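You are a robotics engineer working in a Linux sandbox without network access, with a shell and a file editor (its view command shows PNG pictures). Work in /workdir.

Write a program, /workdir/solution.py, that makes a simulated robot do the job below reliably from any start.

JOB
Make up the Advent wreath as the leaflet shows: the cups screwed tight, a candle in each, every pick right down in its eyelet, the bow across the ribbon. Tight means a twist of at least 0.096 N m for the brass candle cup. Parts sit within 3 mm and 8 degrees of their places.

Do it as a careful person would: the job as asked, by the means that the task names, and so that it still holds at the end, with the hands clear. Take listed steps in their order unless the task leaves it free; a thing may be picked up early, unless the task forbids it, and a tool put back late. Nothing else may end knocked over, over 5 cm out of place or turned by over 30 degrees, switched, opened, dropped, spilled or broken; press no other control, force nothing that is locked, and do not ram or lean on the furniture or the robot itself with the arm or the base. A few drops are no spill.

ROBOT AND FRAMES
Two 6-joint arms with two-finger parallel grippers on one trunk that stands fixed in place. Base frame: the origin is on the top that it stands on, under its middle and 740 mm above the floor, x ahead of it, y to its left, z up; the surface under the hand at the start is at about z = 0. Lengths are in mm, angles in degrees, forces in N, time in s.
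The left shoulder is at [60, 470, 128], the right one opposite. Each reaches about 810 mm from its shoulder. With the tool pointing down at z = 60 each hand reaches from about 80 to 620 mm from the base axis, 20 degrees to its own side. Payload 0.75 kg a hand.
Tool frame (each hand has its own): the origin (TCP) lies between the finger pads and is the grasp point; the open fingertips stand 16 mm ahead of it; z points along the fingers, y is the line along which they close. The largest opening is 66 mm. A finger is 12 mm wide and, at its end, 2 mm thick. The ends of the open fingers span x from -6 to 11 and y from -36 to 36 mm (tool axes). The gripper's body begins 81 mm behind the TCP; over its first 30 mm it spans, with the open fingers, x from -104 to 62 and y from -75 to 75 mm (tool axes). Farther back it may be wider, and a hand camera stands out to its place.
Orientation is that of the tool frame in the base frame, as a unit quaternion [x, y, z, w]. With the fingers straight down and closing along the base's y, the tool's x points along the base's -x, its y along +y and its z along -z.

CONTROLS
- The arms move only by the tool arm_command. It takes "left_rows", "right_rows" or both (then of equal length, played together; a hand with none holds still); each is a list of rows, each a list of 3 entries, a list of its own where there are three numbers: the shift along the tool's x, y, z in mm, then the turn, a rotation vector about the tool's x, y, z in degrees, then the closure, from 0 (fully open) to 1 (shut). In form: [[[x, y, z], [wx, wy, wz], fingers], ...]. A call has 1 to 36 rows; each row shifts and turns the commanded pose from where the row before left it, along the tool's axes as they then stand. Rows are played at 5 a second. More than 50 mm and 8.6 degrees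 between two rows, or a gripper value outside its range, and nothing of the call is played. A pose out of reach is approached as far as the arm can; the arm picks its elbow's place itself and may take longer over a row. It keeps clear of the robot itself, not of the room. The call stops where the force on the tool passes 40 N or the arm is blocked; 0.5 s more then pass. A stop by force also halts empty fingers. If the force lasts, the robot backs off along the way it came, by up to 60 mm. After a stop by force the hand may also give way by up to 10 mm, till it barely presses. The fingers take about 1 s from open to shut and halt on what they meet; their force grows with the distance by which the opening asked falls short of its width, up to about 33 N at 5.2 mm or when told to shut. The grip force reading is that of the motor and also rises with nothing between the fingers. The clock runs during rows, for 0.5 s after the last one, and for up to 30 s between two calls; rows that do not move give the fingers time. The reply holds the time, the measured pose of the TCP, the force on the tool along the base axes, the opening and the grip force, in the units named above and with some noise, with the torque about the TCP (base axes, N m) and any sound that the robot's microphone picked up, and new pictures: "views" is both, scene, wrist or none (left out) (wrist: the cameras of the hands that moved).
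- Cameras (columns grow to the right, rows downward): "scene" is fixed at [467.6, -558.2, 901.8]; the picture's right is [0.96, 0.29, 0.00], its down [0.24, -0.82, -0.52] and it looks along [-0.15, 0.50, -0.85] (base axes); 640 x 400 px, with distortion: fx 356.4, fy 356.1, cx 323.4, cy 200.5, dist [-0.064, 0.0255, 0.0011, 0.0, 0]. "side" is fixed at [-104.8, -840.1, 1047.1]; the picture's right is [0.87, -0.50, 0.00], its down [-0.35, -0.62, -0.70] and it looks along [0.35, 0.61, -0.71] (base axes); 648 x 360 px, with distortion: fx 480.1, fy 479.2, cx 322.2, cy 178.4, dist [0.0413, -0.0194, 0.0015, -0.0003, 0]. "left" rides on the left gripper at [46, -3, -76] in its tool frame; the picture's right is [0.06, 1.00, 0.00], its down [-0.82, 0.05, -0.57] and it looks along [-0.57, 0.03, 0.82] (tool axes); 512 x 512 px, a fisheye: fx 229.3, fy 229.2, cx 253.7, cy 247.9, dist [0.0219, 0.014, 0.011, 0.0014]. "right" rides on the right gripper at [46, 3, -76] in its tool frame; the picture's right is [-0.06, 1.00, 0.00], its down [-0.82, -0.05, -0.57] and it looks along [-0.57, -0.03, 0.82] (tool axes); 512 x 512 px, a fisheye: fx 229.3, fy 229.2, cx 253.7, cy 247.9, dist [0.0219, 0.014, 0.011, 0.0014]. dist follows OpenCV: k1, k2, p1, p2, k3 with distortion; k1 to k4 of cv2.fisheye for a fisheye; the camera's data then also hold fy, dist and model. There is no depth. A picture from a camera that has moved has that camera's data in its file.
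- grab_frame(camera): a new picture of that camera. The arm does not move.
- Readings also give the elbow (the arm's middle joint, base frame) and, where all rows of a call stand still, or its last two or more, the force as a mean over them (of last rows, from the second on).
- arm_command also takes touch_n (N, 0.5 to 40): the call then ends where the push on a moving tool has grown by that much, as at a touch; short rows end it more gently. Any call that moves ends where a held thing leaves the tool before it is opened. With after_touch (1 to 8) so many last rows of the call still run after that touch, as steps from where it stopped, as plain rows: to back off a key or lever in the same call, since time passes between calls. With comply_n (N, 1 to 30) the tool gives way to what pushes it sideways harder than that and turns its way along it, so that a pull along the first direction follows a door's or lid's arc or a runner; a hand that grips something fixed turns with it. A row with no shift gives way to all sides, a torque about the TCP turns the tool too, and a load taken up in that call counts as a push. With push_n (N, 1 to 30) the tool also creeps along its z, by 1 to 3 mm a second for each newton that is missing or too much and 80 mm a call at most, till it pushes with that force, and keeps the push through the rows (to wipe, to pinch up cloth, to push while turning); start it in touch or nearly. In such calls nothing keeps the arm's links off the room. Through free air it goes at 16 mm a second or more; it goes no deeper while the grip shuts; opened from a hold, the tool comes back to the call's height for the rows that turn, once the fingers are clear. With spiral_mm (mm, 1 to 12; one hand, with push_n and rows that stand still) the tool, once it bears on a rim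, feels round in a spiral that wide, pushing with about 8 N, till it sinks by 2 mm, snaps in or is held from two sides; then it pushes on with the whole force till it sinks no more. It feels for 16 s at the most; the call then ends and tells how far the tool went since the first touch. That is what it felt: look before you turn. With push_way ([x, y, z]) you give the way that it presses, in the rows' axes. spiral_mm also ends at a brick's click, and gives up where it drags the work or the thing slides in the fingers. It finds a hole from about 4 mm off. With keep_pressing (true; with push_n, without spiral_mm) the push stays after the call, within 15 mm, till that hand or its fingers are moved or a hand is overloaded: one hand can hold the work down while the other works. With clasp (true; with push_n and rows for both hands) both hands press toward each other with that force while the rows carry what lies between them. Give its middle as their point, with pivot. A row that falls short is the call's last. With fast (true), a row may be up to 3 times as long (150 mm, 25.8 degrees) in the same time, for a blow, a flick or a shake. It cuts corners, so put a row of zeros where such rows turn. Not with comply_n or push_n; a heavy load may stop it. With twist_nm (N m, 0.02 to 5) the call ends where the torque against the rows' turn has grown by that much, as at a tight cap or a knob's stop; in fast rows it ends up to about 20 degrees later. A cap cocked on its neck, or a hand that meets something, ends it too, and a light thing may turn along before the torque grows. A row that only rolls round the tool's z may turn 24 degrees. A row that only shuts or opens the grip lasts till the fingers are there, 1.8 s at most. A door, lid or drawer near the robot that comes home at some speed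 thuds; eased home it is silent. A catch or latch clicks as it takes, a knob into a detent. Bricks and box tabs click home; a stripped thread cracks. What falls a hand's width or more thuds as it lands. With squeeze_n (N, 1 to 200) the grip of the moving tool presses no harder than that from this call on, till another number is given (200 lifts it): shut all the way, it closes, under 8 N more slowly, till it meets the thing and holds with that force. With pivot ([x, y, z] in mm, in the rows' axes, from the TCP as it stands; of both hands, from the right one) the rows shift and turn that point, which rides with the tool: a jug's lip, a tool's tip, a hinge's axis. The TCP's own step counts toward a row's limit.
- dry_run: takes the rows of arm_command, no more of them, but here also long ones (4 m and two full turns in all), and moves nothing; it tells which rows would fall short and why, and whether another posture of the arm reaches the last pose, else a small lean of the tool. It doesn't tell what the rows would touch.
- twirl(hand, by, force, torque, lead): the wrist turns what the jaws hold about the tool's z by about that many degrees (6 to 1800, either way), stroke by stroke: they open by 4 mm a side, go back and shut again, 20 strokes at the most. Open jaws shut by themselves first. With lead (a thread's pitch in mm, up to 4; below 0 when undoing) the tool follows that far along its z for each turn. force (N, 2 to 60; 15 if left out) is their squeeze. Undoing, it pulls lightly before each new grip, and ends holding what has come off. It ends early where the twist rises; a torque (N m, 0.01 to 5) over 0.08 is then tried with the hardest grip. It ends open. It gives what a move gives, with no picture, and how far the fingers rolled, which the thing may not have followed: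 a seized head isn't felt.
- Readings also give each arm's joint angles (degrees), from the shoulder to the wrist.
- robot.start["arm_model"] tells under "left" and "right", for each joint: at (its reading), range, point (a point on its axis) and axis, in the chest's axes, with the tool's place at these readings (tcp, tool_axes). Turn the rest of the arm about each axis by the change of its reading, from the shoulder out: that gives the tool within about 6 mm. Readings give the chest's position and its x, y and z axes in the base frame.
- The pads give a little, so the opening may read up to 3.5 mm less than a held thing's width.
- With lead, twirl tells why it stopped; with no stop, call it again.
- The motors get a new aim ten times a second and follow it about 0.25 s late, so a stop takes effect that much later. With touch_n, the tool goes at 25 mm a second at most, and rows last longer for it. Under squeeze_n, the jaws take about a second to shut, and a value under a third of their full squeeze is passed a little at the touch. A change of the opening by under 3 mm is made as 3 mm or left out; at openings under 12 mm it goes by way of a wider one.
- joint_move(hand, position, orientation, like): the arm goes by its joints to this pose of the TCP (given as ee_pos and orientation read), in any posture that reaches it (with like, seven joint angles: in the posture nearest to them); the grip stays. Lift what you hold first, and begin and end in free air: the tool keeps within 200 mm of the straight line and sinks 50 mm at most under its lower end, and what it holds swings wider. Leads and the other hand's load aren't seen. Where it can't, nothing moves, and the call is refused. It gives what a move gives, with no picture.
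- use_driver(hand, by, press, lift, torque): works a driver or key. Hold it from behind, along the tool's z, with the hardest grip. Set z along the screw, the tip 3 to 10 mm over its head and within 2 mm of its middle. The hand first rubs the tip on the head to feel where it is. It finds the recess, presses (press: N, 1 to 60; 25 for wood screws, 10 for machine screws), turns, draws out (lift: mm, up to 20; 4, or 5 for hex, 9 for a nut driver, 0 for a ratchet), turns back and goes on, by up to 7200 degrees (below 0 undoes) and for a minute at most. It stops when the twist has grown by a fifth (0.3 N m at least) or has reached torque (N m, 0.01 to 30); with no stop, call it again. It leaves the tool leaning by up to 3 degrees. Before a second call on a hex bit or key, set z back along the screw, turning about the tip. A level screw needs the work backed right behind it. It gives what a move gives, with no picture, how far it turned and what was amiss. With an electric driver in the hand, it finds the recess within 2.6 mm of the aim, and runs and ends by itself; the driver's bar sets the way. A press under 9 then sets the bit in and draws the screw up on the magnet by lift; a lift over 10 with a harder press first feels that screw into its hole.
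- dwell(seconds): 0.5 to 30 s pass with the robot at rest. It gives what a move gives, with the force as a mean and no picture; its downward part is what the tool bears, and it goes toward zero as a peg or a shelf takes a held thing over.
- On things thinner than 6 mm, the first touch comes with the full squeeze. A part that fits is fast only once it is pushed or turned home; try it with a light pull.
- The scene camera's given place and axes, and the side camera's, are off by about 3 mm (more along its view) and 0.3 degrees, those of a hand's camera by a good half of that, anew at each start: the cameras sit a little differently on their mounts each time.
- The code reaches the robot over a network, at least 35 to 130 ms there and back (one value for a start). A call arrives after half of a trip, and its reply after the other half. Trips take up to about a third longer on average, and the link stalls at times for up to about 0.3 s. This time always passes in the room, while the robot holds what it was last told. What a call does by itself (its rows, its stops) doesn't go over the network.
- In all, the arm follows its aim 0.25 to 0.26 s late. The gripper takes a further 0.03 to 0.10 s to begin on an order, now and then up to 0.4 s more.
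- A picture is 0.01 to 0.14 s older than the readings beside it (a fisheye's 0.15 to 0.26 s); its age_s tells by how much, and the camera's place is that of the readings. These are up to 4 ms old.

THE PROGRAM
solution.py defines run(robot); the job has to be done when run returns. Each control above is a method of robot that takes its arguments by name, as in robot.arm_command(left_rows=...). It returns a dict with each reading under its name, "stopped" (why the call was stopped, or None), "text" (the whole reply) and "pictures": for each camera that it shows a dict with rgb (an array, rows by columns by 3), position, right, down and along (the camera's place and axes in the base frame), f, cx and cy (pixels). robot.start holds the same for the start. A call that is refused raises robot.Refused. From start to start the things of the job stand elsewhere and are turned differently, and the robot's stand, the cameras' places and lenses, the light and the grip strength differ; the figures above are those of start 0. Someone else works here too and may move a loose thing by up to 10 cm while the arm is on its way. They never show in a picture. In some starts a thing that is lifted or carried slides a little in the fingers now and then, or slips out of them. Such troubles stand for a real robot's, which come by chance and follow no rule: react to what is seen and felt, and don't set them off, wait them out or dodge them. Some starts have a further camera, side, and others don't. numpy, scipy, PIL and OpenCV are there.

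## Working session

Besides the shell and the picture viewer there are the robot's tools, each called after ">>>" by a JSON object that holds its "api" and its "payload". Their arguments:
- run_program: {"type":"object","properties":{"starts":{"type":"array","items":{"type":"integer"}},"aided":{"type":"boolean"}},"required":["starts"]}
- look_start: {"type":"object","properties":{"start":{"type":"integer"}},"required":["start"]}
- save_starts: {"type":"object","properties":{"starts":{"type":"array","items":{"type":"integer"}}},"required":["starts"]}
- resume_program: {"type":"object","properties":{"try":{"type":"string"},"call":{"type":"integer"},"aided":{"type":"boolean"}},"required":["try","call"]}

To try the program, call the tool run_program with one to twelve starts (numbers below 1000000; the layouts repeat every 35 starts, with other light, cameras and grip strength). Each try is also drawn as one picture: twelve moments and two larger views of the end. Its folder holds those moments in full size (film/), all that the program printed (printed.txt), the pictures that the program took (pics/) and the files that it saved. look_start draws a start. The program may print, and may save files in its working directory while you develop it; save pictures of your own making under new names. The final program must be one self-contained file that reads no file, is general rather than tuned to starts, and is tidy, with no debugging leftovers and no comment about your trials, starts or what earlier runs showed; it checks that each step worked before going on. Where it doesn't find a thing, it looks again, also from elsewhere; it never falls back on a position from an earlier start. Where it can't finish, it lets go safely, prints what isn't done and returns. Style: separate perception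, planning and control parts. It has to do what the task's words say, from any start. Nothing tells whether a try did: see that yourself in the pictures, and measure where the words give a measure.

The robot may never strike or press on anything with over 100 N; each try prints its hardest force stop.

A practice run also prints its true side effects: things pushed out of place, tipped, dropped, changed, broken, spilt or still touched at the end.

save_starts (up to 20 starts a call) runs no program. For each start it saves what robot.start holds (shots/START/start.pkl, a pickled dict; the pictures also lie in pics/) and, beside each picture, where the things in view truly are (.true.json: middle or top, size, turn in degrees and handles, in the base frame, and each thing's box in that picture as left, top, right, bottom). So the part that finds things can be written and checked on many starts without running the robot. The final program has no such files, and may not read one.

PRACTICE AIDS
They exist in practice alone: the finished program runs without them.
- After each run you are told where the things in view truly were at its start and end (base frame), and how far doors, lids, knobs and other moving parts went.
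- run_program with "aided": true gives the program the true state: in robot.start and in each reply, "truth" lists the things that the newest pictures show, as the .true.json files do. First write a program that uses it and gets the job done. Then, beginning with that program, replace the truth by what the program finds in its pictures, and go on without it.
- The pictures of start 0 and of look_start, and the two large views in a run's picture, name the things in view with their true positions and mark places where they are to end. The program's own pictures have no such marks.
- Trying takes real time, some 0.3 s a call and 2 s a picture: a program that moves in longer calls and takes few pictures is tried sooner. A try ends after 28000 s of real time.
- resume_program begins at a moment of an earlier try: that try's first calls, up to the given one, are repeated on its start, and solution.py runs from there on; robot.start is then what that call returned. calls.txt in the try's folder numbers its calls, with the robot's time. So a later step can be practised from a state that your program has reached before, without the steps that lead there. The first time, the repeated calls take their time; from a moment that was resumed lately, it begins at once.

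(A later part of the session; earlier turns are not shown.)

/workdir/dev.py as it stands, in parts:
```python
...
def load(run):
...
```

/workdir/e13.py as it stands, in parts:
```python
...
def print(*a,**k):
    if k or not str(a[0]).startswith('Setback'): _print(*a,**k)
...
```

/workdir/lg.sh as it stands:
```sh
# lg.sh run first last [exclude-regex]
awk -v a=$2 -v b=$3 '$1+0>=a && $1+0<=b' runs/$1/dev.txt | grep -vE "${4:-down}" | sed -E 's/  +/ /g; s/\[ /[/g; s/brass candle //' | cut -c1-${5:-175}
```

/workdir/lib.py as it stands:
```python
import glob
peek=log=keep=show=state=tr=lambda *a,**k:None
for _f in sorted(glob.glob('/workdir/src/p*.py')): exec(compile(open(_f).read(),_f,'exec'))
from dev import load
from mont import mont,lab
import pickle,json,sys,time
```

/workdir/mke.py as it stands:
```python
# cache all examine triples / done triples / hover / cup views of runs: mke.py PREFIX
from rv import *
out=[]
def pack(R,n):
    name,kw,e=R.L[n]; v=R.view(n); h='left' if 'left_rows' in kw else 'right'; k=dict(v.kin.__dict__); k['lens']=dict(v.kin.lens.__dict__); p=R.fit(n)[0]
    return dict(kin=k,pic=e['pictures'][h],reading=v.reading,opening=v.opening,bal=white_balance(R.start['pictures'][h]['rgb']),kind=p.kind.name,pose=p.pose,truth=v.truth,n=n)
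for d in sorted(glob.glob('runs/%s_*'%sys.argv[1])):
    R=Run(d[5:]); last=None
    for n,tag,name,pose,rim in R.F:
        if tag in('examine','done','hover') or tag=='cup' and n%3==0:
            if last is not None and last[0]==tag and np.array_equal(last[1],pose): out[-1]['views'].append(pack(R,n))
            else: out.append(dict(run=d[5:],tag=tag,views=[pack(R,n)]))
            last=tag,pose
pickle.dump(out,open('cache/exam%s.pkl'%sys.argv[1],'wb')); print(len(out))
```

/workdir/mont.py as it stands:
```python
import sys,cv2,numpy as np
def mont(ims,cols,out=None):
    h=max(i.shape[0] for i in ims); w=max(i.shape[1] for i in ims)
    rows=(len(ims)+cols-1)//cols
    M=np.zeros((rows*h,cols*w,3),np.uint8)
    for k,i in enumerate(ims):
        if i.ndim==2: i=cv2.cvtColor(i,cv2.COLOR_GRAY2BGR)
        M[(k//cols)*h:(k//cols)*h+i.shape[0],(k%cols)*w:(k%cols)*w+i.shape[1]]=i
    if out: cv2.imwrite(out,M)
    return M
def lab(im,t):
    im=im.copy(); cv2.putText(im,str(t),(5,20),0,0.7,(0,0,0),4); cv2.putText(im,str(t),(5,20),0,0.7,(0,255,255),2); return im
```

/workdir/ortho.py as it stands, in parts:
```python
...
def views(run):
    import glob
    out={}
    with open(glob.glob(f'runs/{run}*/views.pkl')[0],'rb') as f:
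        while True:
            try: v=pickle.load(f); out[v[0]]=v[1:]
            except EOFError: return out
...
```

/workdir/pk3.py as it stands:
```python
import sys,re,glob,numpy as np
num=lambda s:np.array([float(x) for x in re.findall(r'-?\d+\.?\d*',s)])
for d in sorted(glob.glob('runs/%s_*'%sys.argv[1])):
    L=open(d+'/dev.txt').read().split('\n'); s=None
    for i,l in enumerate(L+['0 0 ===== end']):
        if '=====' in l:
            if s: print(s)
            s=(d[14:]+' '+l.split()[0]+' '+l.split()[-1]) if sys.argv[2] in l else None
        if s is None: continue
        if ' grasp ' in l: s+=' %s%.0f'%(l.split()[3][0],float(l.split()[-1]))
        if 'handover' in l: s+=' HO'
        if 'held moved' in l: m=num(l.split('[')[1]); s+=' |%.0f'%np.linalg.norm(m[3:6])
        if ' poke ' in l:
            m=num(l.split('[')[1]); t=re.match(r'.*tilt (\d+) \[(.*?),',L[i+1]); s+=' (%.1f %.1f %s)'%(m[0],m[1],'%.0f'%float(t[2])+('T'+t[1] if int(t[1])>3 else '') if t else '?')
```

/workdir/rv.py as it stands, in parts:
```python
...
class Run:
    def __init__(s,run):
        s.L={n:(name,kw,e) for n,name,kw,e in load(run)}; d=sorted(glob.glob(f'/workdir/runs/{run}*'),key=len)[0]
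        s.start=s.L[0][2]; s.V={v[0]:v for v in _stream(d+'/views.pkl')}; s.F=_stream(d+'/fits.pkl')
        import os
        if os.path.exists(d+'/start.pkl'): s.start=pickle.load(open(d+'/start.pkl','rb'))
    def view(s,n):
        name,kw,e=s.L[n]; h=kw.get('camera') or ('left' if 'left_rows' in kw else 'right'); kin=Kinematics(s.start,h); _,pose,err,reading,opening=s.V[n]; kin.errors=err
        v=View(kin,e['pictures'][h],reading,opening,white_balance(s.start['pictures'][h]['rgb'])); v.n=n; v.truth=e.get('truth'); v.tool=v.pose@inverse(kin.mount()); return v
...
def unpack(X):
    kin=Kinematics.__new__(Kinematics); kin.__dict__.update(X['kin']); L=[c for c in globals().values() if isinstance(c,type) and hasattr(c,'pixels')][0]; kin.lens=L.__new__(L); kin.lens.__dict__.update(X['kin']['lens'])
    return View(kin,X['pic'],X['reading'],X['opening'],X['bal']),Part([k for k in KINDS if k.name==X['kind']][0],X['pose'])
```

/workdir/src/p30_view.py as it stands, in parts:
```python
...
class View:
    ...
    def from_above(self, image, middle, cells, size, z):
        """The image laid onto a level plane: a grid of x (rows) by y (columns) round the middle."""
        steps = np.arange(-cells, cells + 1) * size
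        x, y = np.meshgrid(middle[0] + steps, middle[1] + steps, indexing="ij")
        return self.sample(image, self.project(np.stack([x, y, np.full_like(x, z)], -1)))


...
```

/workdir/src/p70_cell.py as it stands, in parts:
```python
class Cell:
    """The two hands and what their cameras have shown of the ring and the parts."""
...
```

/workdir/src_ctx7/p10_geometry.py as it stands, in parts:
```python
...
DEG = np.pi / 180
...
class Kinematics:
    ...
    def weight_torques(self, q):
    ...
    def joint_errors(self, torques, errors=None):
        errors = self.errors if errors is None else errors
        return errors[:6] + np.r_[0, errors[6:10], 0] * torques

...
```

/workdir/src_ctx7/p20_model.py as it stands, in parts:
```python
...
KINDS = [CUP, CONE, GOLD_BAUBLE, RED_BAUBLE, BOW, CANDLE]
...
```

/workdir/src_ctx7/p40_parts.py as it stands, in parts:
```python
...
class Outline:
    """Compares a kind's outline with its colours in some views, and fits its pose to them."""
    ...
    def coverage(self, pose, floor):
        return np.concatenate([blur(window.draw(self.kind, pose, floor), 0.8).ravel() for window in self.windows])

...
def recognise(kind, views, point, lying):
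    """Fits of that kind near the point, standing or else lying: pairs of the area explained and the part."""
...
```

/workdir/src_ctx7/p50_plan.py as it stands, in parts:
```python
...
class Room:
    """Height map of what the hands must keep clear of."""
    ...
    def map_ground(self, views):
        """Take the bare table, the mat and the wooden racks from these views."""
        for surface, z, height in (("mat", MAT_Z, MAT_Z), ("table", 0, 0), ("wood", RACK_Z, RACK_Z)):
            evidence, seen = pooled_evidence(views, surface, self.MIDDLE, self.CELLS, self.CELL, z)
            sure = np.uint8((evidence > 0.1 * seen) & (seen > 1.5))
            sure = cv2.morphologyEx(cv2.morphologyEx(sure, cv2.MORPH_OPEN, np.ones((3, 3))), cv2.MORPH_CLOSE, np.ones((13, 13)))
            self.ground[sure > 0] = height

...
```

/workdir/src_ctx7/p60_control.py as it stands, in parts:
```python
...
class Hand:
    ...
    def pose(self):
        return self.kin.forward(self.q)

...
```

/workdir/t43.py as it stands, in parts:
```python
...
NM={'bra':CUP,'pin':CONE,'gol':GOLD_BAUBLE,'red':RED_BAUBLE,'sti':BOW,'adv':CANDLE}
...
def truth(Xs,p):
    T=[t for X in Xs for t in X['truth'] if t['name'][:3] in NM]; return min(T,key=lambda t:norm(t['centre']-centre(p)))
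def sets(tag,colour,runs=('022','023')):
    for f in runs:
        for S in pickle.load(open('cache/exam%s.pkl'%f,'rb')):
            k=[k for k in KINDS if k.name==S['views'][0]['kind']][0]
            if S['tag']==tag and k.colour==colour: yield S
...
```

```bash
cd /workdir && grep -n "===== bow" runs/024_start92/dev.txt; awk '/===== bow/{f=1} /===== candle/{f=0} f' runs/024_start92/dev.txt | sed -E 's/  +/ /g; s/\[ /[/g; s/\[\(.*//' | cut -c1-330 | tail -14; python - <<'E'
from dev import load
L=load('024_start92'); last=None
for n,name,kw,e in L[1200:]:
    for t in (e.get('truth') or []):
        if 'bow' in t['name'] and e.get('pictures') and (not last or abs(t['centre'][2]-last)>1.5): last=t['centre'][2]; print(n,t['centre'],t['tilt'],t['yaw'],end='; ')
E
```

```text
390:1370 2101 ===== bow 4
1378 2126 grasp right cost 1.9 1.0 0.0
1381 2137 hover bow [254.3 -160.6 21.2] T1 q0.90
1384 2141 at [-1. -0.2 0.7]
1385 2143 closed r [253.4 -161.7 29. ] F [-0.1 0.4 1.6] op 13.8 24.9 
1389 2151 held moved [0.1 0.1 0.5 -0. 0.8 0. ] tip [-0.4 0.1 38.2] op 13.8 0.58 0.64 0.64
1389 2151 held bow [-0.8 0.1 11.2] T179 q0.58
1391 2154 seat 4 [4] [261.1 0.3 45. ] ring [356.1 -3.4 177.7]
1407 2170 down [-0.3 1.4 11.2] [-0.5 1.4 7.5] [0.3 -0.3 5. ] [-0.6 -0.3 2. ] [-0.4 -0.4 0.6] [-0.6 -0.3 -0.3] [-1. -0.6 -2.6] [-0.6 -0.9 -4.5] [0.3 -1.3 -6. ] [0.4 -1.1 -9.1] [0.5 -1.1 -12.1] [-0.4 -1.2 -16.6] [0.1 -1.1 -19.3] [1.3 -1. -19.5]
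1407 2170 poke 0 [-0.7 -0.1 -19.5] end [1.4 1.5] [-1.1 -0.2 7.9] 13.8
1408 2170 TRUE stiff bow pick [259.0, 0.0, 62.0] yaw -92.0 tilt 180 [44.0, 80.0] 
1409 2171 press [1.4 0.7 -19.6] [-0.3 -1.3 11.9] 13.8
1413 2176 done bow [262.1 0.4 54. ] T6 q0.65
1413 2176 seated? [1. 0. 1.] [1. 0.2 0.5] askew 0 False
1413 2176 TRUE stiff bow pick [259.0, 0.0, 62.0] yaw -92.0 tilt 180 [44.0, 80.0] 
1204 [250.0, -161.0, 30.0] 180 170.0; 1389 [199.0, 1.0, 105.0] 179 -93.0; 1408 [259.0, 0.0, 62.0] 180 -92.0; 
```

```bash
cd /workdir && sed -i 's/s\/brass candle \/\//s\/brass candle \/\/; s\/\\[\\(.*\/\/; s\/\\.0([], ])\/\\1\/g/' lg.sh; cat lg.sh; sh lg.sh 024_start93 1405 1490 "down|survey"; sh lg.sh 024_start93 1640 1656 "down|survey"
```

```text
# lg.sh run first last [exclude-regex]
awk -v a=$2 -v b=$3 '$1+0>=a && $1+0<=b' runs/$1/dev.txt | grep -vE "${4:-down}" | sed -E 's/  +/ /g; s/\[ /[/g; s/brass candle //; s/\[\(.*//; s/\.0([], ])/\1/g' | cut -c1-${5:-175}
1415 2219 done red bauble [346.4 44.1 61.3] T1 q0.80
1415 2219 seated? [0.4 -0.9 -0.7] [0.4 -0.9 -0.7] askew 0 1.0824724579300509
1415 2219 TRUE red bauble pick [342, 49, 52] yaw -108 tilt 0 [26, 77] 
1415 2219 ===== bow 4
1424 2246 examine bow [183.8 -263.5 21.4] T90 q0.78
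1424 2246 TRUE stiff bow pick [187, -268, 20] yaw 19 tilt 90 [3, 38] 
1424 2246 grasp right cost 17.9 -20 -119.99999999999999
1429 2267 hover bow [183.4 -262.5 21.5] T89 q0.62
1432 2271 TROUBLE the right arm stopped in row 4 (right hand): the force on the tool passed its limit at 48 N (the readings are from after the stop); the commanded pose is now
1443 2288 locate ring 3.7019054889678955 [365. -42. 178.] was [364. -48.3 176. ]
1480 2372 examine bow [183.7 -262.2 22.2] T89 q0.77
1480 2372 TRUE stiff bow pick [187, -268, 20] yaw 19 tilt 90 [3, 38] 
1480 2372 grasp right cost 17.6 -20 -119.99999999999999
1483 2380 hover bow [183.6 -262.3 21.9] T89 q0.55
1486 2385 TROUBLE the right arm stopped in row 4 (right hand): the force on the tool passed its limit at 59 N (the readings are from after the stop); the commanded pose is now
1644 2738 examine bow [184.1 -262.9 21.6] T90 q0.80
1644 2738 TRUE stiff bow pick [187, -268, 20] yaw 19 tilt 90 [3, 38] 
1644 2738 grasp right cost 17.8 -20 -119.99999999999999
1649 2758 hover bow [183.3 -262.2 21.5] T89 q0.52
1652 2762 at [4.1 -2.6 7.1]
1653 2764 closed r [192.1 -287. 30.6] F [-0.1 -5.5 10.5] op 4.8 21.2 
1655 2767 handover to left 1 0 [290. -0. 200.] [55.9 11.4 89.8 29.5 48. 72. ]
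```

```bash
cd /workdir && cat fv.py ex2.py; python ex2.py 024_start92:1378 2>&1 | tail -3; ls runs/024_start92/fit | awk -F_ '$1>=1370 && $1<=1413'
```

```text
# fv.py run first-last [tags] [cols]: montage of fit overlays
import sys,glob,cv2
from mont import *
ims=[]
for run in sys.argv[1].split(','):
  for f in sorted(glob.glob(f'runs/{run}/fit/*.*')):
    n,tag=f.split('/')[-1][:-4].split('_')
    if any(int(p.split('-')[0])<=int(n)<=int(p.split('-')[-1]) for p in sys.argv[2].split(',')) and (len(sys.argv)<4 or sys.argv[3]=='all' or tag in sys.argv[3].split(',')): ims.append(cv2.resize(cv2.imread(f),(240,240)))
mont(ims[:42],min(len(ims),int(sys.argv[4]) if len(sys.argv)>4 else 6),'v/a.png'); print(len(ims))
# ex2.py run:n ... : the examine views ending at call n, with fit and colour evidence
from rv import *
ims=[]; R={}
for a in sys.argv[1:]:
    run,n=a.split(':'); r=R.get(run) or R.setdefault(run,Run(run)); n=int(n)
    for m,tag,*_ in [f for f in r.F if n-12<f[0]<=n][-3:]:
        v=r.view(m); p,_=r.fit(m); ims.append(cv2.resize(over(v,p,f'{run[4:]} {m}',45),(210,210)))
        w=Window(v,p.middle,45,45/105); e=w.cut(v.evidence(p.kind.colour)); s=w.cut(v.evidence('stem')); ims.append(cv2.resize(np.uint8(np.dstack([e,np.maximum(e,s),e])*127+128),(210,210)))
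mont(ims,6,'v/a.png')
1370_done.jpg
1374_examine.jpg
1376_examine.jpg
1378_examine.jpg
1381_hover.jpg
1389_held.jpg
1391_above.jpg
1413_done.jpg
```

```bash
cd /workdir && sed -i 's/np.dstack(\[e,np.maximum(e,s),e\])/np.dstack([e,np.maximum(e,s),e]).clip(-1,1)/' ex2.py; cp v/a.png v/b.png; python fv.py 024_start92 1381-1413; python -c "
import cv2,numpy as np
a=cv2.imread('v/a.png');b=cv2.imread('v/b.png'); a=np.pad(a,((0,0),(0,b.shape[1]-a.shape[1]),(0,0))); cv2.imwrite('v/a.png',np.r_[b,a])"
```

```text
4
```

View /workdir/v/a.png

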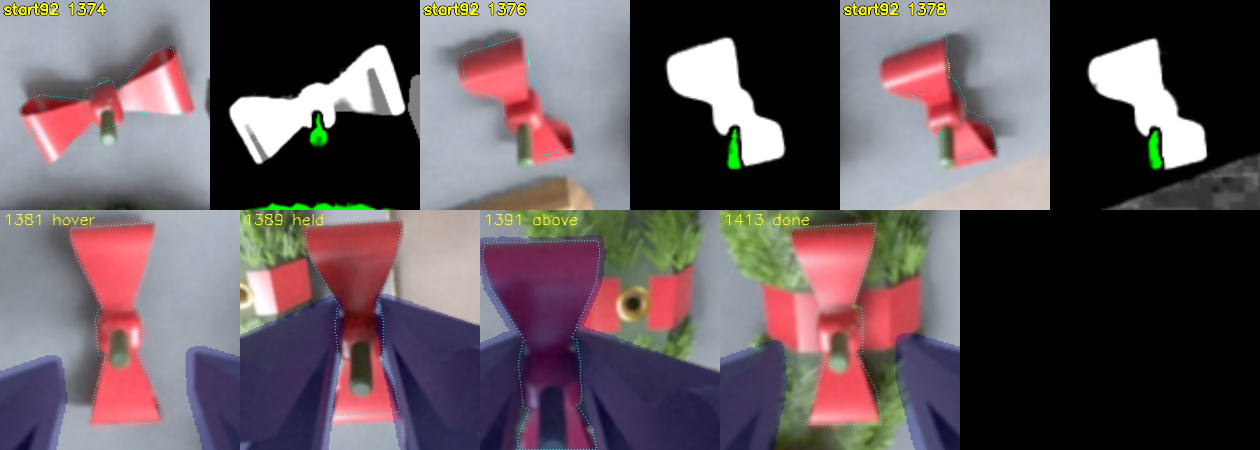

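```bash
cd /workdir && python mke.py 024 && cat > t45.py <<'E'
from t43 import *
def split(kind,vs,part,floor=-np.inf):
    o=Outline(kind,vs,part.middle,2.0); c=o.coverage(part.pose,floor); g=(o.weight**2*c*(2*o.target-c)).reshape(-1,2).sum(0)/len(vs); return g
rows=[]
for colour in sys.argv[1:]:
  for S in sets('examine',colour,('023','024')):
    if S['views'][0]['kind'] in('cup','candle'): continue
    vs,ps=zip(*[unpack(X) for X in S['views']]); p=ps[0]; t=truth(S['views'],p); k=NM[t['name'][:3]]
    if not k.has_stem: continue
    st=max(recognise(k,vs,p.middle,False),key=lambda x:x[0],default=None); ly=max([x for x in recognise(k,vs,p.middle,True) if x[1].tilt>20*DEG],key=lambda x:x[0],default=None)
    rows.append('%s T%d %s:%d'%(k.name[:4],t['tilt'],S['run'][9:],S['views'][0]['n'])+(' st %s'%split(k,vs,st[1]).round() if st else '')+(' d %s T%.0f'%((split(k,vs,ly[1])-(split(k,vs,st[1]) if st else 0)).round(),ly[1].tilt/DEG) if ly else ''))
print('\n'.join(sorted(rows)))
E
(python t45.py red > v/o1.txt & python t45.py gold brown > v/o2.txt; wait); cat v/o1.txt v/o2.txt | grep " d " | sed -E 's/\. / /g; s/\.\]/]/g; s/  +/ /g' | paste - - - | cut -c1-200 | head -40
```

```text
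548
gold T0 70:1622 st [532 -5] d [-5 -1] T25	gold T0 70:1672 st [527 -5] d [2 1] T21	gold T0 73:847 st [528 -5] d [-4 -1] T20
gold T0 75:917 st [516 -5] d [-6 5] T61	gold T0 79:1064 st [526 -5] d [0 1] T22	gold T0 84:839 st [542 -5] d [2 1] T22
gold T0 91:907 st [547 -5] d [-7 -2] T26	gold T0 91:972 st [542 -3] d [ 2 -1] T21	gold T0 92:913 st [527 -5] d [-5 -1] T25
gold T0 92:960 st [519 7] d [-8 -8] T42	gold T0 93:931 st [511 -5] d [-6 -1] T23	gold T0 93:980 st [501 9] d [ 3 -13] T23
gold T0 94:869 st [535 -5] d [-5 0] T20	gold T70 102:980 d [548 41] T70	gold T70 37:256 d [568 17] T66
gold T70 94:954 d [535 39] T69	pine T0 102:812 st [453 -4] d [-44 -21] T159	pine T0 37:347 st [509 -5] d [-5 -3] T40
pine T0 57:270 st [475 -4] d [-54 -23] T160	pine T0 70:920 st [427 4] d [-19 -29] T149	pine T0 84:792 st [458 6] d [ 4 -9] T20
pine T0 91:854 st [404 12] d [-27 -37] T161	pine T113 70:1505 d [595 78] T120	pine T113 92:816 d [437 80] T119
pine T88 53:225 d [421 64] T92	pine T88 70:1231 d [481 66] T94	Traceback (most recent call last):
  File "/workdir/t45.py", line 8, in <module>
    vs,ps=zip(*[unpack(X) for X in S['views']]); p=ps[0]; t=truth(S['views'],p); k=NM[t['name'][:3]]
                                                            ~~~~~^^^^^^^^^^^^^^
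  File "/workdir/t43.py", line 7, in truth
    T=[t for X in Xs for t in X['truth'] if t['name'][:3] in NM]; return min(T,key=lambda t:norm(t['centre']-centre(p)))
                                                                         ~~~^^^^^^^^^^^^^^^^^^^^^^^^^^^^^^^^^^^^^^^^^^^^
ValueError: min() iterable argument is empty
```

```bash
cd /workdir && sed -i "s/return min(T,key=lambda t:norm(t\['centre'\]-centre(p)))/return min(T,key=lambda t:norm(t['centre']-centre(p)),default=dict(name='brass none',centre=[0,0,0],tilt=0))/" t43.py; python t45.py red | grep -E " d |bow" | sed -E 's/\. / /g; s/\.\]/]/g; s/  +/ /g' | paste - - - | cut -c1-200 | head -40
```

```text
bow T0 70:1848 st [1035 5] d [-58 -26] T152	bow T0 73:1040 st [1134 6] d [-61 -27] T169	bow T0 94:1255 st [1147 4] d [-18 -24] T171
bow T0 94:1303 st [1142 7] d [-26 -27] T171	bow T0 94:1421 st [1150 5] d [-20 -25] T171	bow T0 94:1460 st [1152 5] d [-26 -25] T171
bow T0 94:1569 st [1139 6] d [-18 -26] T170	bow T0 94:1608 st [1129 8] d [-17 -28] T171	bow T0 94:1724 st [1155 7] d [-18 -27] T171
bow T0 94:1772 st [1151 5] d [-25 -25] T171	bow T0 94:1890 st [1139 6] d [-23 -26] T171	bow T0 94:1929 st [1140 7] d [-20 -27] T171
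bow T14 91:1275 st [958 2] d [-10 -21] T95	bow T180 84:1076 d [1100 18] T178	bow T180 92:1374 st [1007 -0] d [16 7] T179
bow T34 102:1362 st [380 -5] d [737 22] T34	bow T34 68:397 st [356 -2] d [629 16] T34	bow T54 75:1215 st [193 -3] d [741 25] T52
bow T90 93:1419 st [674 -3] d [202 39] T84	bow T90 93:1475 st [645 -3] d [209 39] T82	bow T90 93:1529 st [644 -3] d [217 47] T84
bow T90 93:1583 st [663 -3] d [208 39] T84	bow T90 93:1639 st [680 -3] d [192 42] T83	bow T95 41:61 d [847 52] T96
red T0 102:1119 st [562 -5] d [-1 1] T25	red T0 102:1280 st [558 -5] d [-1 1] T28	red T0 70:1750 st [570 6] d [ 1 -7] T43
red T0 70:1799 st [553 -5] d [-0 1] T36	red T0 73:942 st [557 -5] d [-1 0] T21	red T0 73:991 st [562 -5] d [1 0] T21
red T0 75:1088 st [416 -0] d [6 0] T76	red T0 75:1151 st [533 -5] d [-1 1] T21	red T0 75:999 st [543 -5] d [ 5 -7] T59
red T0 79:1112 st [540 -5] d [0 1] T21	red T0 84:1024 st [549 -5] d [ 1 -0] T28	red T0 84:960 st [588 7] d [ 3 -9] T47
red T0 91:1056 st [573 -5] d [ 1 -0] T21	red T0 91:1153 st [559 -5] d [-0 1] T32	red T0 92:1134 st [559 -5] d [-1 -0] T25
red T0 93:1300 st [432 -0] d [10 -0] T79	red T0 93:1371 st [544 -4] d [-0 1] T25	red T0 94:1076 st [556 -5] d [1 1] T33
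red T62 93:1083 d [558 29] T62	red T70 79:1159 d [585 55] T76	red T70 79:1206 d [590 54] T72
red T70 79:1253 d [590 51] T77	red T70 79:1330 d [586 56] T75	red T70 79:1377 d [588 52] T75
```

```bash
cd /workdir && grep -h "seated?" runs/024*/dev.txt | grep -v False | awk '{printf "%.2f\n",$NF}' | sort -r | head -14 | paste -s; sh lg.sh 024_start75 1030 1090 "survey|down"; sh lg.sh 024_start93 1240 1258 "survey|down"; python fv.py 024_start75 1036-1045; cp v/a.png v/b.png;  python fv.py 024_start93 1250-1257; python -c "
import cv2,numpy as np
a=cv2.imread('v/a.png');b=cv2.imread('v/b.png'); cv2.imwrite('v/a.png',np.concatenate([b,a],1))"
```

```text
1.12	1.12	1.12	1.11	1.11	1.10	1.10	1.10	1.09	1.08	1.08	1.08	1.07	1.07
1032 1624 poke 0 [0.8 -1.5 -17.2] end [2.7 1.3] [-2.7 -1.8 11.6] 27.8
1033 1624 TRUE red bauble pick [356, -66, 52] yaw -130 tilt 2 [25, 78] 
1034 1626 press [3.7 0.2 -18. ] [1.1 0.2 8.6] 27.4
1045 1649 done red bauble [355.9 -65.6 61. ] T2 q0.75
1045 1649 seated? [-0.1 1. -1. ] [-0.1 1. -1. ] askew 0 1.1242214798677943
1045 1649 TRUE red bauble pick [356, -67, 52] yaw -130 tilt 0 [26, 77] 
1045 1649 TROUBLE the red bauble does not sit right
1056 1666 locate ring 5.428650379180908 [376. 26. 181.] was [379. 25.5 181. ]
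1243 1922 poke 0 [0.7 -1.5 -16. ] end [2.3 3.8] [-2.8 -1.3 11.3] 27.3
1244 1922 TRUE red bauble pick [335, -134, 52] yaw -41 tilt 0 [26, 77] 
1245 1924 press [4. 3.6 -16. ] [0.2 2. 11.7] 27.3
1257 1944 done red bauble [337.5 -139.3 58.8] T1 q0.75
1257 1944 seated? [2.2 -0.6 -3.2] [2.2 -0.6 -3.2] askew 0 1.1230104011606723
1257 1944 TRUE red bauble pick [335, -134, 52] yaw -41 tilt 0 [26, 77] 
1257 1944 TROUBLE the red bauble does not sit right
3
3
```

View /workdir/v/a.png

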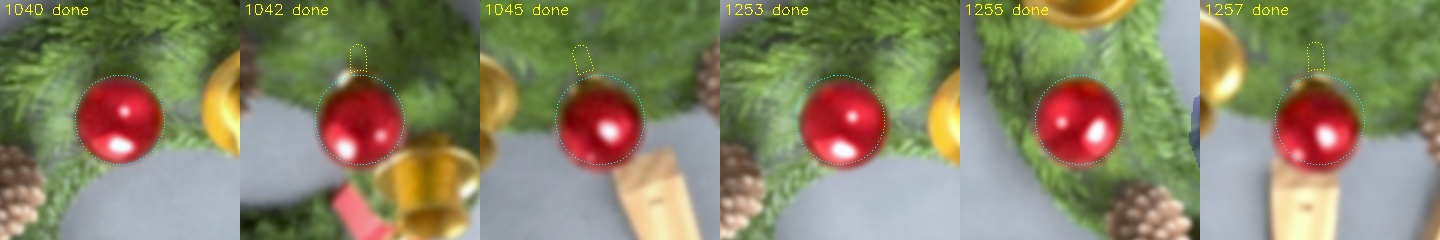

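```bash
cd /workdir && cat >> rv.py <<'E'
def cell_at(R,n):
    """the cell as rebuilt from the last survey before call n"""
    class Rb: start=R.start
    c=Cell(Rb); d=sorted(glob.glob(f'/workdir/runs/{R.run}*'),key=len)[0]; lines=[l for l in open(d+'/dev.txt') if l.split()[0].isdigit() and int(l.split()[0])<=n]
    import re; num=lambda s:np.array([float(x) for x in re.findall(r'-?\d+\.?\d*',s)])
    ring0=num([l for l in lines if 'misfit' in l][0].split('[')[1]); t=[t for t in R.start['truth'] if t['name']=='fir ring'][0]; ring0[2]=(t['yaw']-90)*DEG
    c.ring=ring0; c.room=Room(ring0,[h.kin.shoulder for h in c.hands]); m=int([l for l in lines if ' survey ' in l][-1].split()[0])
    for l in lines:
        if ' ring [' in l: c.ring=num(l.split(' ring [')[1])[:3]*(1,1,DEG)
    steps=[l.split('=====')[1].strip() for l in lines if '=====' in l]
    c.mounted=[([k for k in KINDS if k.name==s.rsplit(' ',1)[0]][0],int(s.split()[-1])) for s in steps[:-1]]
    c.views=[R.view(k) for k in sorted(k for k in R.V if k<=m)[-14:]]
    for h,v in zip(c.hands,(c.views[0],c.views[-1])): h.kin.errors=v.kin.errors; h.reading=h.aim=h.rest_posture-h.kin.joint_errors(h.kin.weight_torques(h.rest_posture)); h.torques=h.kin.weight_torques(h.reading)
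    c.room.map_ground(c.views); return c
E
sed -i 's/    def __init__(s,run):/    def __init__(s,run):\n        s.run=run/' rv.py
cat > t46.py <<'E'
from rv import *
ims=[]
for a in sys.argv[1:]:
    run,n=a.split(':'); R=Run(run); c=cell_at(R,int(n)); rm=c.room
    both=sum(v.from_above(np.dstack([v.rgb*v.seen[...,None],v.seen]),rm.MIDDLE,rm.CELLS,rm.CELL,12)*(1/np.hypot(np.hypot(rm.x-v.pose[0,3],rm.y-v.pose[1,3]),200)**8*1e20)[...,None] for v in c.views)
    im=np.uint8(np.clip(both[...,2::-1]/(both[...,3:]+1e-9),0,255)); im=cv2.resize(im,None,fx=2,fy=2)
    for h,col in((6,(255,0,0)),(20,(0,0,255))):
        cv2.drawContours(im,cv2.findContours(cv2.resize(np.uint8(rm.ground>h),None,fx=2,fy=2,interpolation=0),cv2.RETR_LIST,cv2.CHAIN_APPROX_NONE)[0],-1,col,1)
    cv2.drawContours(im,cv2.findContours(cv2.resize(np.uint8(rm.fixed>0),None,fx=2,fy=2,interpolation=0),cv2.RETR_LIST,cv2.CHAIN_APPROX_NONE)[0],-1,(0,255,255),1)
    ims.append(np.ascontiguousarray(im[250:760,90:870][::-1,::-1]))
mont(ims,2,'v/a.png')
E
python t46.py 024_start93:1430 024_start79:1163 024_start94:1320 024_start84:100
```

```text
(no output)
```

View /workdir/v/a.png

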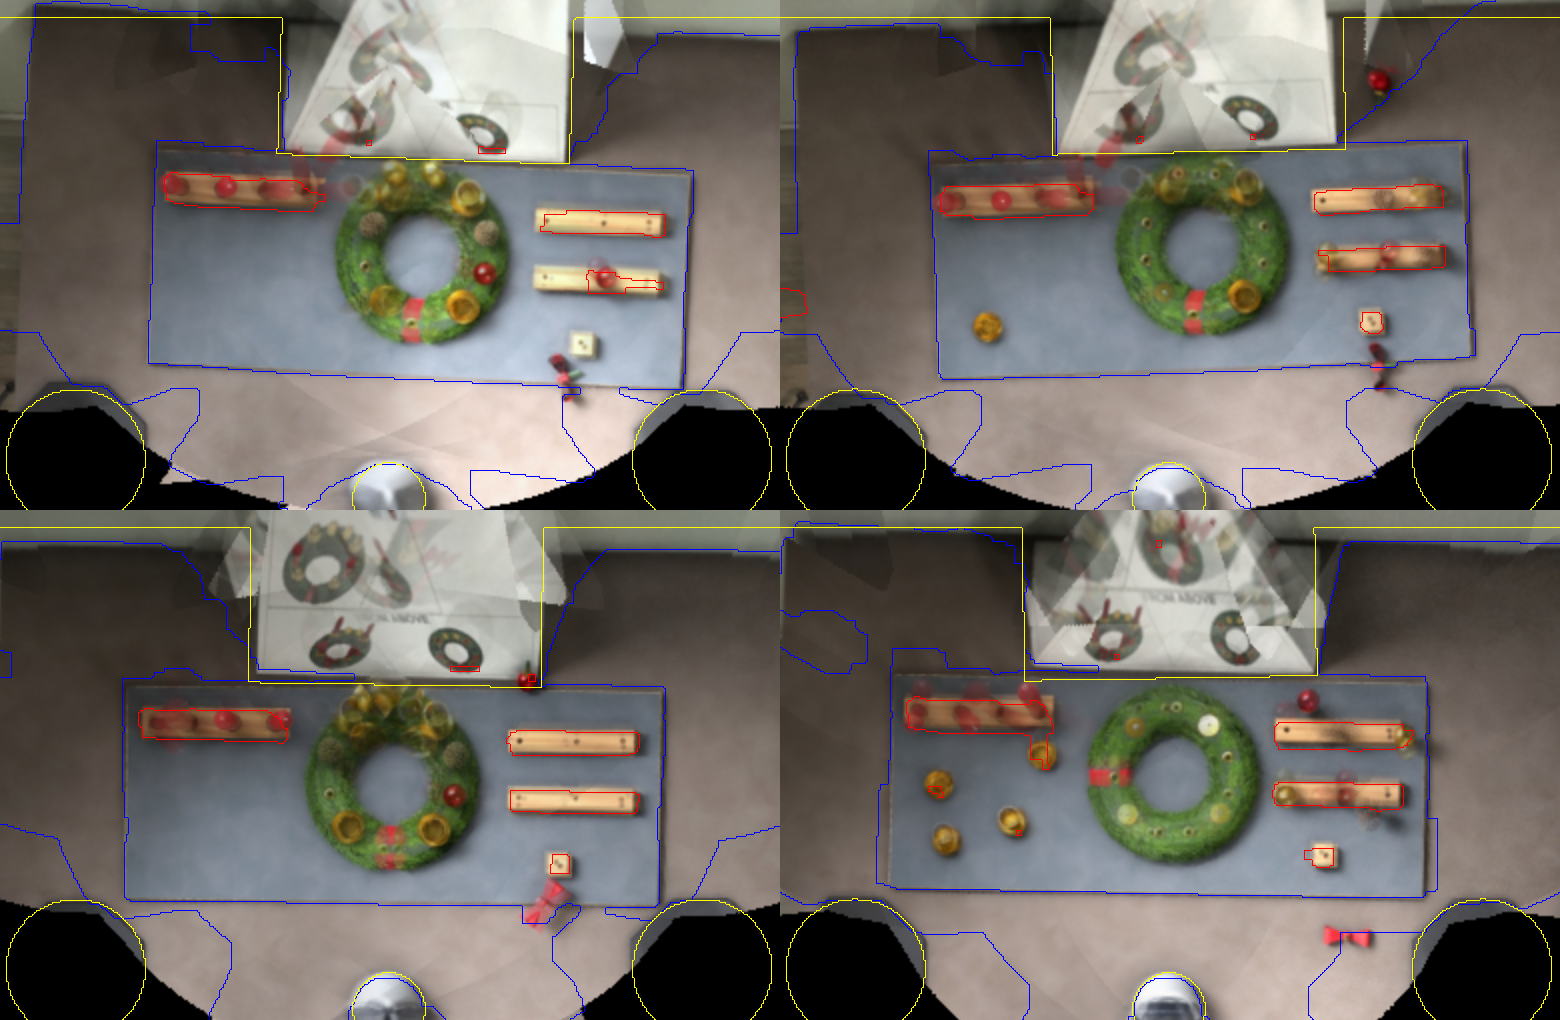

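```bash
cd /workdir && X="down|survey|locate"; sh lg.sh 024_start70 488 503 "$X" 130; echo; sh lg.sh 024_start70 565 580 "$X" 130; echo; sh lg.sh 024_start79 572 584 "$X" 130; echo;  sh lg.sh 024_start79 662 675 "$X" 130; echo; sh lg.sh 024_start91 515 526 "$X" 130; echo; sh lg.sh 024_start93 400 412 "$X" 130; echo; sh lg.sh 024_start102 400 431 "down" 130
```

```text
496 793 twist 155 [-5. -10. -6. -3. -4. -8. -3. 2. -2. 7.] [-3.9 -6. -0.5] 27.3
500 803 cup cup [448. -17.6 63.6] T0 q0.94
500 803 TRUE cup [446, -12, 62] yaw 6 tilt 0 [46, 78] 
502 806 at [-1.5 -1.7 -12.2]
503 808 closed r [448.4 -21.8 70. ] F [4.1 4.5 0.2] op 40.2 23.1 
503 808 TROUBLE the cup is not between the fingers

566 934 at [-0.7 -0.5 -4.4]
567 936 closed r [449.2 -20. 83.6] F [0.4 0.4 -1.3] op 27 22.5 
578 948 twist 155 [2. 3. 1. -5. -0. -4. -3. -5. -6. 3.] [-1.3 -2. -2.6] 27.0
580 950 TROUBLE the right arm cannot reach that far

577 923 twist 155 [1. -3. -5. 3. -3. -4. -1. -5. -2. 9.] [-4.1 3.3 0.8] 27.2
581 933 cup cup [437.2 20.9 60.2] T0 q0.94
581 933 TRUE cup [440, 18, 61] yaw -38 tilt 0 [45, 77] 
583 935 at [-0.9 1.5 -5.9]
584 937 closed l [434.4 21.7 73.8] F [-0.7 0.7 0.4] op 39.9 22.3 
584 937 TROUBLE the cup is not between the fingers

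662 1076 twist 145 [-4. -1. -3. 1. -2. -1. -0. 5. 7. 8. 15. 19.] [-2.8 2.8 0.2] 27.0
666 1086 cup cup [434.9 20.9 62.3] T0 q0.91
666 1086 TRUE cup [438, 19, 60] yaw 44 tilt 0 [44, 76] 
668 1089 at [-1.4 -1.9 1.3]
669 1090 closed l [431.9 19.3 89.2] F [0.7 -1.1 2.5] op 27.4 22.2 
674 1095 twist 35 [6. 12. 3. -6.] [1.5 -5.1 1.7] 18.8
675 1096 TROUBLE the left arm stopped in row 1 (left hand): the held thing left the tool; the commanded pose is now the measured o

518 804 twist 305 [0. 1. 0. 3. 0. 1. 1. -0. -1. 3. 0. 3. -3. -0. 2. -5. 0. 1. -2. -0.] [2.2 -1.9 -0.5] 27.2
523 820 cup cup [428.3 75.2 61.7] T0 q0.96
523 820 TRUE cup [426, 74, 62] yaw -140 tilt 0 [46, 78] 
525 823 at [-0.1 0.3 -5.5]
526 825 closed l [427.6 76. 72.5] F [0.7 -1.1 1.3] op 40.5 22.8 
526 825 TROUBLE the cup is not between the fingers

405 671 examine cup [176.2 190.1 20.5] T0 q0.87
405 671 TRUE cup [171, 193, 20] yaw -140 tilt 32 [-9, 49] 
405 671 grasp left cost 0.2 13 12.0
408 679 hover cup [177.6 190.2 20. ] T0 q0.86
411 683 at [-0.4 0.1 -0.4]
412 684 closed l [176.1 192. 40.9] F [0.2 -0.3 0.2] op 38.9 20.9 
412 684 TROUBLE the cup is not between the fingers

404 697 examine cup [134.6 182.6 19.8] T109 q0.81
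404 697 TRUE cup [131, 183, 19] yaw -34 tilt 108 [-10, 47] 
404 697 grasp left cost 8.9 13 65.0
407 705 hover cup [135.4 181.3 19.1] T110 q0.83
410 709 at [0.1 0.1 0.5]
411 711 closed l [118.7 181.4 20.4] F [-0.7 0.1 1.7] op 27.3 22.4 
415 723 held moved [-0.3 0.7 -0.8 -0. -0.2 0. ] tip [25.5 0.7 19.7] op 27.3 0.34 0.32 0.32
415 723 held cup [11. 0.7 12.9] T115 q0.34
417 728 seat not found [8]
419 731 seat not found [7]
421 734 seat not found [8, 9]
423 739 locate ring 6.0818095207214355 [350. -25. 175.9] was [350.2 -25.1 175.9]
425 744 seat not found [8, 9]
427 746 seat not found [7]
429 749 seat not found [8, 9]
431 754 locate ring 6.109372615814209 [350. -25. 175.9] was [350. -25. 175.9]
431 754 TROUBLE the seat for the cup is not to be seen
```

```bash
cd /workdir && for k in cup pine gold red bow candle; do python pk3.py 024 $k | awk -v k=$k '{n=gsub(/\(/,"("); h[n]++; if (n>6) print substr($0,1,800)} END {printf "%s:",k; for (i=0;i<60;i++) if (h[i]) printf " %dx%d",h[i],i; print ""}'; done; python tw2.py 024 | awk '{print $1,$2,$4,$6,$10,$12,$NF}' | paste - - - -
```

```text
cup: 31x2 8x3 1x4
70 917 9 r25 |4 (-0.8 -0.6 44) |2 (2.0 -0.7 44) (2.8 0.6 44) |2 (1.9 -0.2 44) |1 (3.7 -0.8 42) |0 (0.8 0.8 44) |1 (4.2 0.2 41) |1 (0.6 -1.4 44) (2.1 1.9 44) |2 (3.6 1.6 44) |2 (-1.5 0.0 43) |1 (2.3 -2.5 44) |1 (2.5 -1.3 43) (2.1 -0.8 42) |0 (3.1 -0.6 44) l62 |1 (0.5 0.6 44) (-2.4 0.5 44) |0 (-1.2 0.5 44) (-1.1 -1.4 44) |0 (-0.5 -0.9 44) |0 (-2.0 -0.9 44) (-4.2 -0.5 43) |0 (0.4 -0.3 43) (-0.9 2.2 44) |0 (2.2 -0.5 44) (0.8 0.6 44) |1 (-0.5 0.9 44) (-2.4 0.9 44) (-1.2 0.8 44) |1 l120 HO |4 (1.3 0.2 43T4) |2 (3.0 0.4 43T4) |2 (2.3 -0.3 42T5) |1 (3.2 -0.0 29)
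pine: 15x1 3x2 1x3 1x33
102 977 8 r42 |3 (0.3 -0.5 42) |1 (-0.4 -1.2 43) (-0.4 0.3 42) (1.5 -0.0 41) |1 (-2.1 -0.6 44) (0.2 0.4 42) (-1.8 0.4 42) |1 (0.9 0.9 26)
92 957 8 r25 |1 (-0.2 -0.2 41) |1 (0.7 0.8 42) |2 (1.3 -0.6 42) |3 (0.4 0.4 42) (-0.9 0.6 43) (1.9 -0.4 42) |1 (-1.3 -1.9 44) (-2.3 -0.8 43) |3 (0.9 -0.8 42) (1.1 1.0 26)
gold: 10x1 2x2 4x3 1x5 1x6 1x8 1x10
102 1116 5 r25 |1 (0.0 -0.7 42) |2 (0.6 -0.2 42) (2.3 -0.6 42) |2 (-1.3 -0.1 41) |1 (0.8 -0.1 41) |2 (0.4 -0.0 42) (2.1 0.3 42) |2 (-0.2 0.2 42) |1 (0.4 0.9 26)
92 1130 5 r25 |1 (0.6 -0.2 42) (2.0 0.1 42) |2 (-0.9 -0.1 42) |1 (0.1 -0.1 41) |2 (0.3 1.0 42) (0.4 -0.5 43) |1 (1.7 -1.6 43) |2 (1.9 1.2 43) (-1.4 -1.3 44) |2 (2.3 -0.0 42) (-2.1 -0.5 43) |2 (1.0 -1.2 26)
93 1080 5 r62 |7 (-0.1 0.2 41T7) (-1.5 -0.4 43T5) |2 (1.0 -0.8 35T10) (-0.5 0.0 34T9) (2.0 0.4 41T8) |1 (-0.1 0.5 40T7) (-2.5 1.4 42T6) |1 (0.7 -1.5 26) l33 |3 (0.9 -0.7 40T4) |1 (0.8 1.2 26)
red: 2x0 8x1 2x2 2x3 2x5 1x6 1x9 1x10 1x12
bow: 5x1 2x3 1x5
candle: 28x1 1x2 2x3 1x4
102 right 0 300 1080.0 -1.0 @1081	102 right 0 300 1081.0 -1.0 @1085	102 left 0 300 1080.0 0.0 @1087	102 left 0 300 1080.0 1.0 @1082
70 right 0 300 1077.0 1.0 @1086	70 right 0 300 1079.0 -2.0 @1090	70 right 26 150 X 0.0 @298	70 right 26 150 499.0 -3.0 @523
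70 left 0 300 1078.0 -2.0 @1085	73 right 0 300 1079.0 0.0 @1087	73 right 0 300 1080.0 -2.0 @1096	73 left 0 300 1080.0 -2.0 @1083
73 left 0 300 1077.0 0.0 @1083	75 right 0 300 1078.0 -1.0 @1084	75 right 10 140 1080.0 -1.0 @1084	75 left 0 300 1080.0 -1.0 @1083
75 left 0 300 1080.0 -1.0 @1090	79 right 0 300 1077.0 0.0 @1084	79 right 0 300 1076.0 -3.0 @1083	79 left 18 140 X 2.0 @837
79 left 10 140 X 0.0 @309	79 left 18 140 0.0 0.0 @34	79 left 0 300 1078.0 -1.0 @1083	84 left 0 300 1081.0 0.0 @1083
84 right 0 300 1080.0 1.0 @1085	84 right 0 300 1078.0 359.0 @1087	84 left 0 300 1079.0 359.0 @1084	91 right 0 300 1076.0 -1.0 @1081
91 right 0 300 1094.0 0.0 @1098	91 left 0 300 X 2.0 @600	91 left 0 300 479.0 -1.0 @502	91 left 0 300 1080.0 0.0 @1083
92 right 0 300 1095.0 0.0 @1105	92 right 0 300 1080.0 -2.0 @1082	92 left 0 300 1080.0 -1.0 @1092	92 left 0 300 1079.0 0.0 @1081
93 right 0 300 1080.0 0.0 @1092	93 right 0 300 1080.0 -2.0 @1082	93 left 26 150 1093.0 1.0 @1106	93 left 0 300 1078.0 1.0 @1079
94 right 0 300 1080.0 -1.0 @1082	94 right 0 300 1080.0 -2.0 @1086	94 left 0 300 1094.0 0.0 @1111	94 left 0 300 1078.0 0.0 @1078
```

```bash
cd /workdir && cat > cl.py <<'E'
# cl.py run a b hand: calls
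import sys,numpy as np
from dev import load
L=load(sys.argv[1]); h=sys.argv[2]
for r in sys.argv[3:]:
  a,b=map(int,r.split('-'))
  for n,name,kw,e in L[a:b+1]:
    rows=kw.get(h+'_rows') or []
    print(n,name[:5],len(rows),np.array(e[h+'_ee_pos']).round(1),np.delete(e[h+'_joint angles'],2),e[h+'_force'],e[h+'_opening'],' '.join(l for l in e['text'].split('\n') if 'short' in l or 'reach' in l or 'limit' in l)[:200])
E
python cl.py 024_start70 right 496-503 578-580; python cl.py 024_start91 left 518-526;  python cl.py 024_start70 left 1440-1445; sh lg.sh 024_start70 1425 1446; grep -n "def solve" -A42 src/p10_geometry.py
```

```text
496 arm_c 3 [441.7  -8.4  76.8] [ 58.6  53.9  36.  -25.3  85.7  82. ] [-3.9, -6.0, -0.5] 27.3 
497 arm_c 2 [442.   -8.1  76.9] [ 58.6  53.9  36.1 -25.4  85.5  81.5] [1.1, 4.0, 3.0] 27.3 
498 arm_c 2 [442.1  -8.   76.8] [ 58.6  53.9  36.1 -25.5  85.4  81.2] [-1.1, -1.0, -0.4] 46.2 
499 arm_c 32 [447.3 -11.1  96.9] [ 41.3  55.1  30.3  26.6  89.9 -83. ] [-5.4, -4.1, -0.4] 46.2 
500 arm_c 1 [447.3 -11.1  96.9] [ 41.3  55.1  30.3  26.6  89.9 -83. ] [-5.6, -4.2, -0.6] 46.2 
501 arm_c 3 [448.2 -10.  100.6] [ 41.3  55.1  29.6  26.5  90.1 -82.8] [-4.3, -3.3, -0.9] 46.2 
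502 arm_c 8 [445.7 -13.2  68.8] [ 41.3  54.4  36.9  26.3  85.2 -84.5] [6.4, 5.7, 0.5] 46.2 
503 arm_c 3 [445.9 -13.1  68.5] [ 41.3  54.3  37.1  26.3  85.  -84.7] [3.3, 2.7, 0.5] 40.2 
578 arm_c 1 [439.4  -9.6  76. ] [ 55.9  51.6  38.7 -16.4  83.5  70.7] [-1.3, -2.0, -2.6] 27.0 
579 arm_c 2 [439.   -9.1  75.8] [ 56.   51.5  38.9 -16.6  83.3  70.8] [3.3, 7.0, 2.4] 27.0 
580 arm_c 2 [439.4 -10.1  75.5] [ 56.   51.5  39.  -16.8  83.3  70.8] [3.6, 5.1, 1.1] 45.9 
518 arm_c 3 [424.9  77.1  79. ] [  45.7   41.6   55.1    3.7   84.9 -140.4] [2.2, -1.9, -0.5] 27.2 
519 arm_c 2 [424.5  77.3  79. ] [  45.7   41.6   55.1    3.8   85.  -140.4] [-0.7, 1.4, -2.8] 27.2 
520 arm_c 2 [424.7  76.8  79. ] [  45.7   41.6   55.1    3.8   84.9 -140.2] [1.3, -0.9, -0.2] 46.2 
521 arm_c 36 [431.2  74.6 106.4] [45.5 40.9 51.   3.4 87.9 33.7] [1.7, -1.4, -0.5] 46.2 
522 arm_c 26 [431.2  75.3 104.6] [ 45.5  40.7  51.7   3.3  87.2 158.9] [2.6, -3.8, -0.1] 46.2 
523 arm_c 1 [431.2  75.3 104.6] [ 45.5  40.7  51.7   3.3  87.2 158.9] [3.4, -3.1, 0.0] 46.2 
524 arm_c 4 [423.9  77.7  90.6] [ 45.9  40.7  54.5   3.5  86.1 159.6] [1.5, -0.8, 1.0] 46.2 
525 arm_c 4 [425.6  77.3  77.1] [ 45.8  41.5  55.5   3.4  84.3 159.6] [0.9, -1.7, 1.5] 46.2 
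526 arm_c 3 [425.1  77.9  73.9] [ 45.8  41.5  56.1   3.4  83.8 159.5] [0.3, -1.0, 2.4] 40.5 
1440 arm_c 5 [424.6  32.2  84.9] [ 47.8  22.8 108.3 -31.6 -13.1  32.6] [0.1, 0.1, -2.2] 27.0 
1441 arm_c 4 [428.   33.5 134.9] [ 47.7  17.4 105.9 -57.3  -7.3  59.3] [0.5, 0.7, -0.2] 27.0 
1442 joint 0 [492.2  74.6 163.8] [ 46.8  18.3  93.9 -41.8  19.4  43. ] [-1.0, 3.1, 0.3] 27.0 
1443 arm_c 20 [433.2  88.3 131.2] [44.9 42.9 42.7  2.1 98.2 -1.4] [-3.5, 4.4, -0.6] 27.0 
1444 arm_c 1 [433.2  88.3 131.2] [44.9 42.9 42.7  2.1 98.2 -1.4] [-3.4, 4.8, -1.6] 27.0 
1445 arm_c 13 [422.1  25.6 196.5] [ 47.6  12.8  97.9  40.   14.7 -37.2] [2.2, 0.5, 0.0] 27.0 
1426 2122 poke 1 [-2.4 0.9 1.3] end [0.1 -0.6] [0.8 -0.4 3.9] 27.0
1427 2122 TRUE pine cone pick [406, 20, 75] yaw 50 tilt 1 [44, 106] 
1438 2134 poke 2 [-1.2 0.8 1.5] end [0.6 -0.9] [0. 0.2 3.7] 27.0
1439 2134 TRUE pine cone pick [406, 19, 75] yaw 50 tilt 1 [44, 105] 
1444 2143 held moved [0. -0. 0. 0.1 -0.8 -0.1] tip [30.3 -0.2 25.1] op 27 0.42 0.46 0.47
1444 2143 held pine cone [-3.1 0.1 6.8] T119 q0.42
1445 2147 TROUBLE the left arm refuses to move: it found no way there; nothing moved
180:    def solve(self, pose, near=None):
181-        """Joint angles, elbow up, that give the pose; None if it is out of reach or range."""
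182-        upper, fore = self.points[2] - self.shoulder, self.points[4] - self.points[2]
183-        reach = place(pose @ inverse(self.tool), self.points[4]) - self.shoulder
184-        a, b, d = norm(upper), norm(fore), norm(reach)
185-        if not abs(a - b) + 1 < d < a + b - 1:
186-            return None
187-        outward = level(bearing(upper + fore))
188-        rise = np.arctan2(reach[2], np.hypot(*reach[:2]))
189-        lift = [rise + np.arccos((a * a + d * d - b * b) / (2 * a * d)) - np.arctan2(upper[2], upper @ outward),
190-                rise - np.arccos((b * b + d * d - a * a) / (2 * b * d)) - np.arctan2(fore[2], fore @ outward)]
191-        raising = np.sign(self.axes[1:3] @ cross(outward, UP))
192-        arm = np.array([wrap(bearing(reach) - bearing(outward)) * np.sign(self.axes[0, 2]),
193-                        lift[0] * raising[0], (lift[1] - lift[0]) * raising[1]])
194-        carried = turn(self.axes[0] * arm[0]) @ turn(self.axes[1] * arm[1]) @ turn(self.axes[2] * arm[2])
195-        roll, pitch, spin = self.axes[3:]
196-        bend = np.arctan2(cross(roll, spin) @ pitch, roll @ spin)
197-        basis = np.column_stack([roll, pitch, cross(roll, pitch)])
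198-        m = basis.T @ carried.T @ pose[:3, :3] @ self.tool[:3, :3].T @ turn(pitch * bend) @ basis
199-        side = 1 if m[2, 0] < 0 else -1  # of the wrist's two postures, the one with less roll in the forearm
200-        if near is not None and abs(near[4]) > 15 * DEG and abs(m[1, 0]) > 0.25:
201-            side = np.sign(bend * near[4])
202-        wrist = np.array([np.arctan2(side * m[1, 0], -side * m[2, 0]), side * np.arccos(np.clip(m[0, 0], -1, 1)) - bend,
203-                          np.arctan2(side * m[0, 1], side * m[0, 2])])
204-        q = wrap(self.home + np.r_[arm, wrist])
205-        if near is not None:
206-            q = near + wrap(q - near)
207-        return q if np.all((q > self.limits[:, 0]) & (q < self.limits[:, 1])) else None
208-
209-    def margin(self, q):
210-        """Smallest distance of a joint from its limits, from a straight elbow or from a straight wrist."""
211-        return min(np.min(q - self.limits[:, 0]), np.min(self.limits[:, 1] - q), q[2] - 22 * DEG, abs(q[4]) - 12 * DEG)
212-
213-
```

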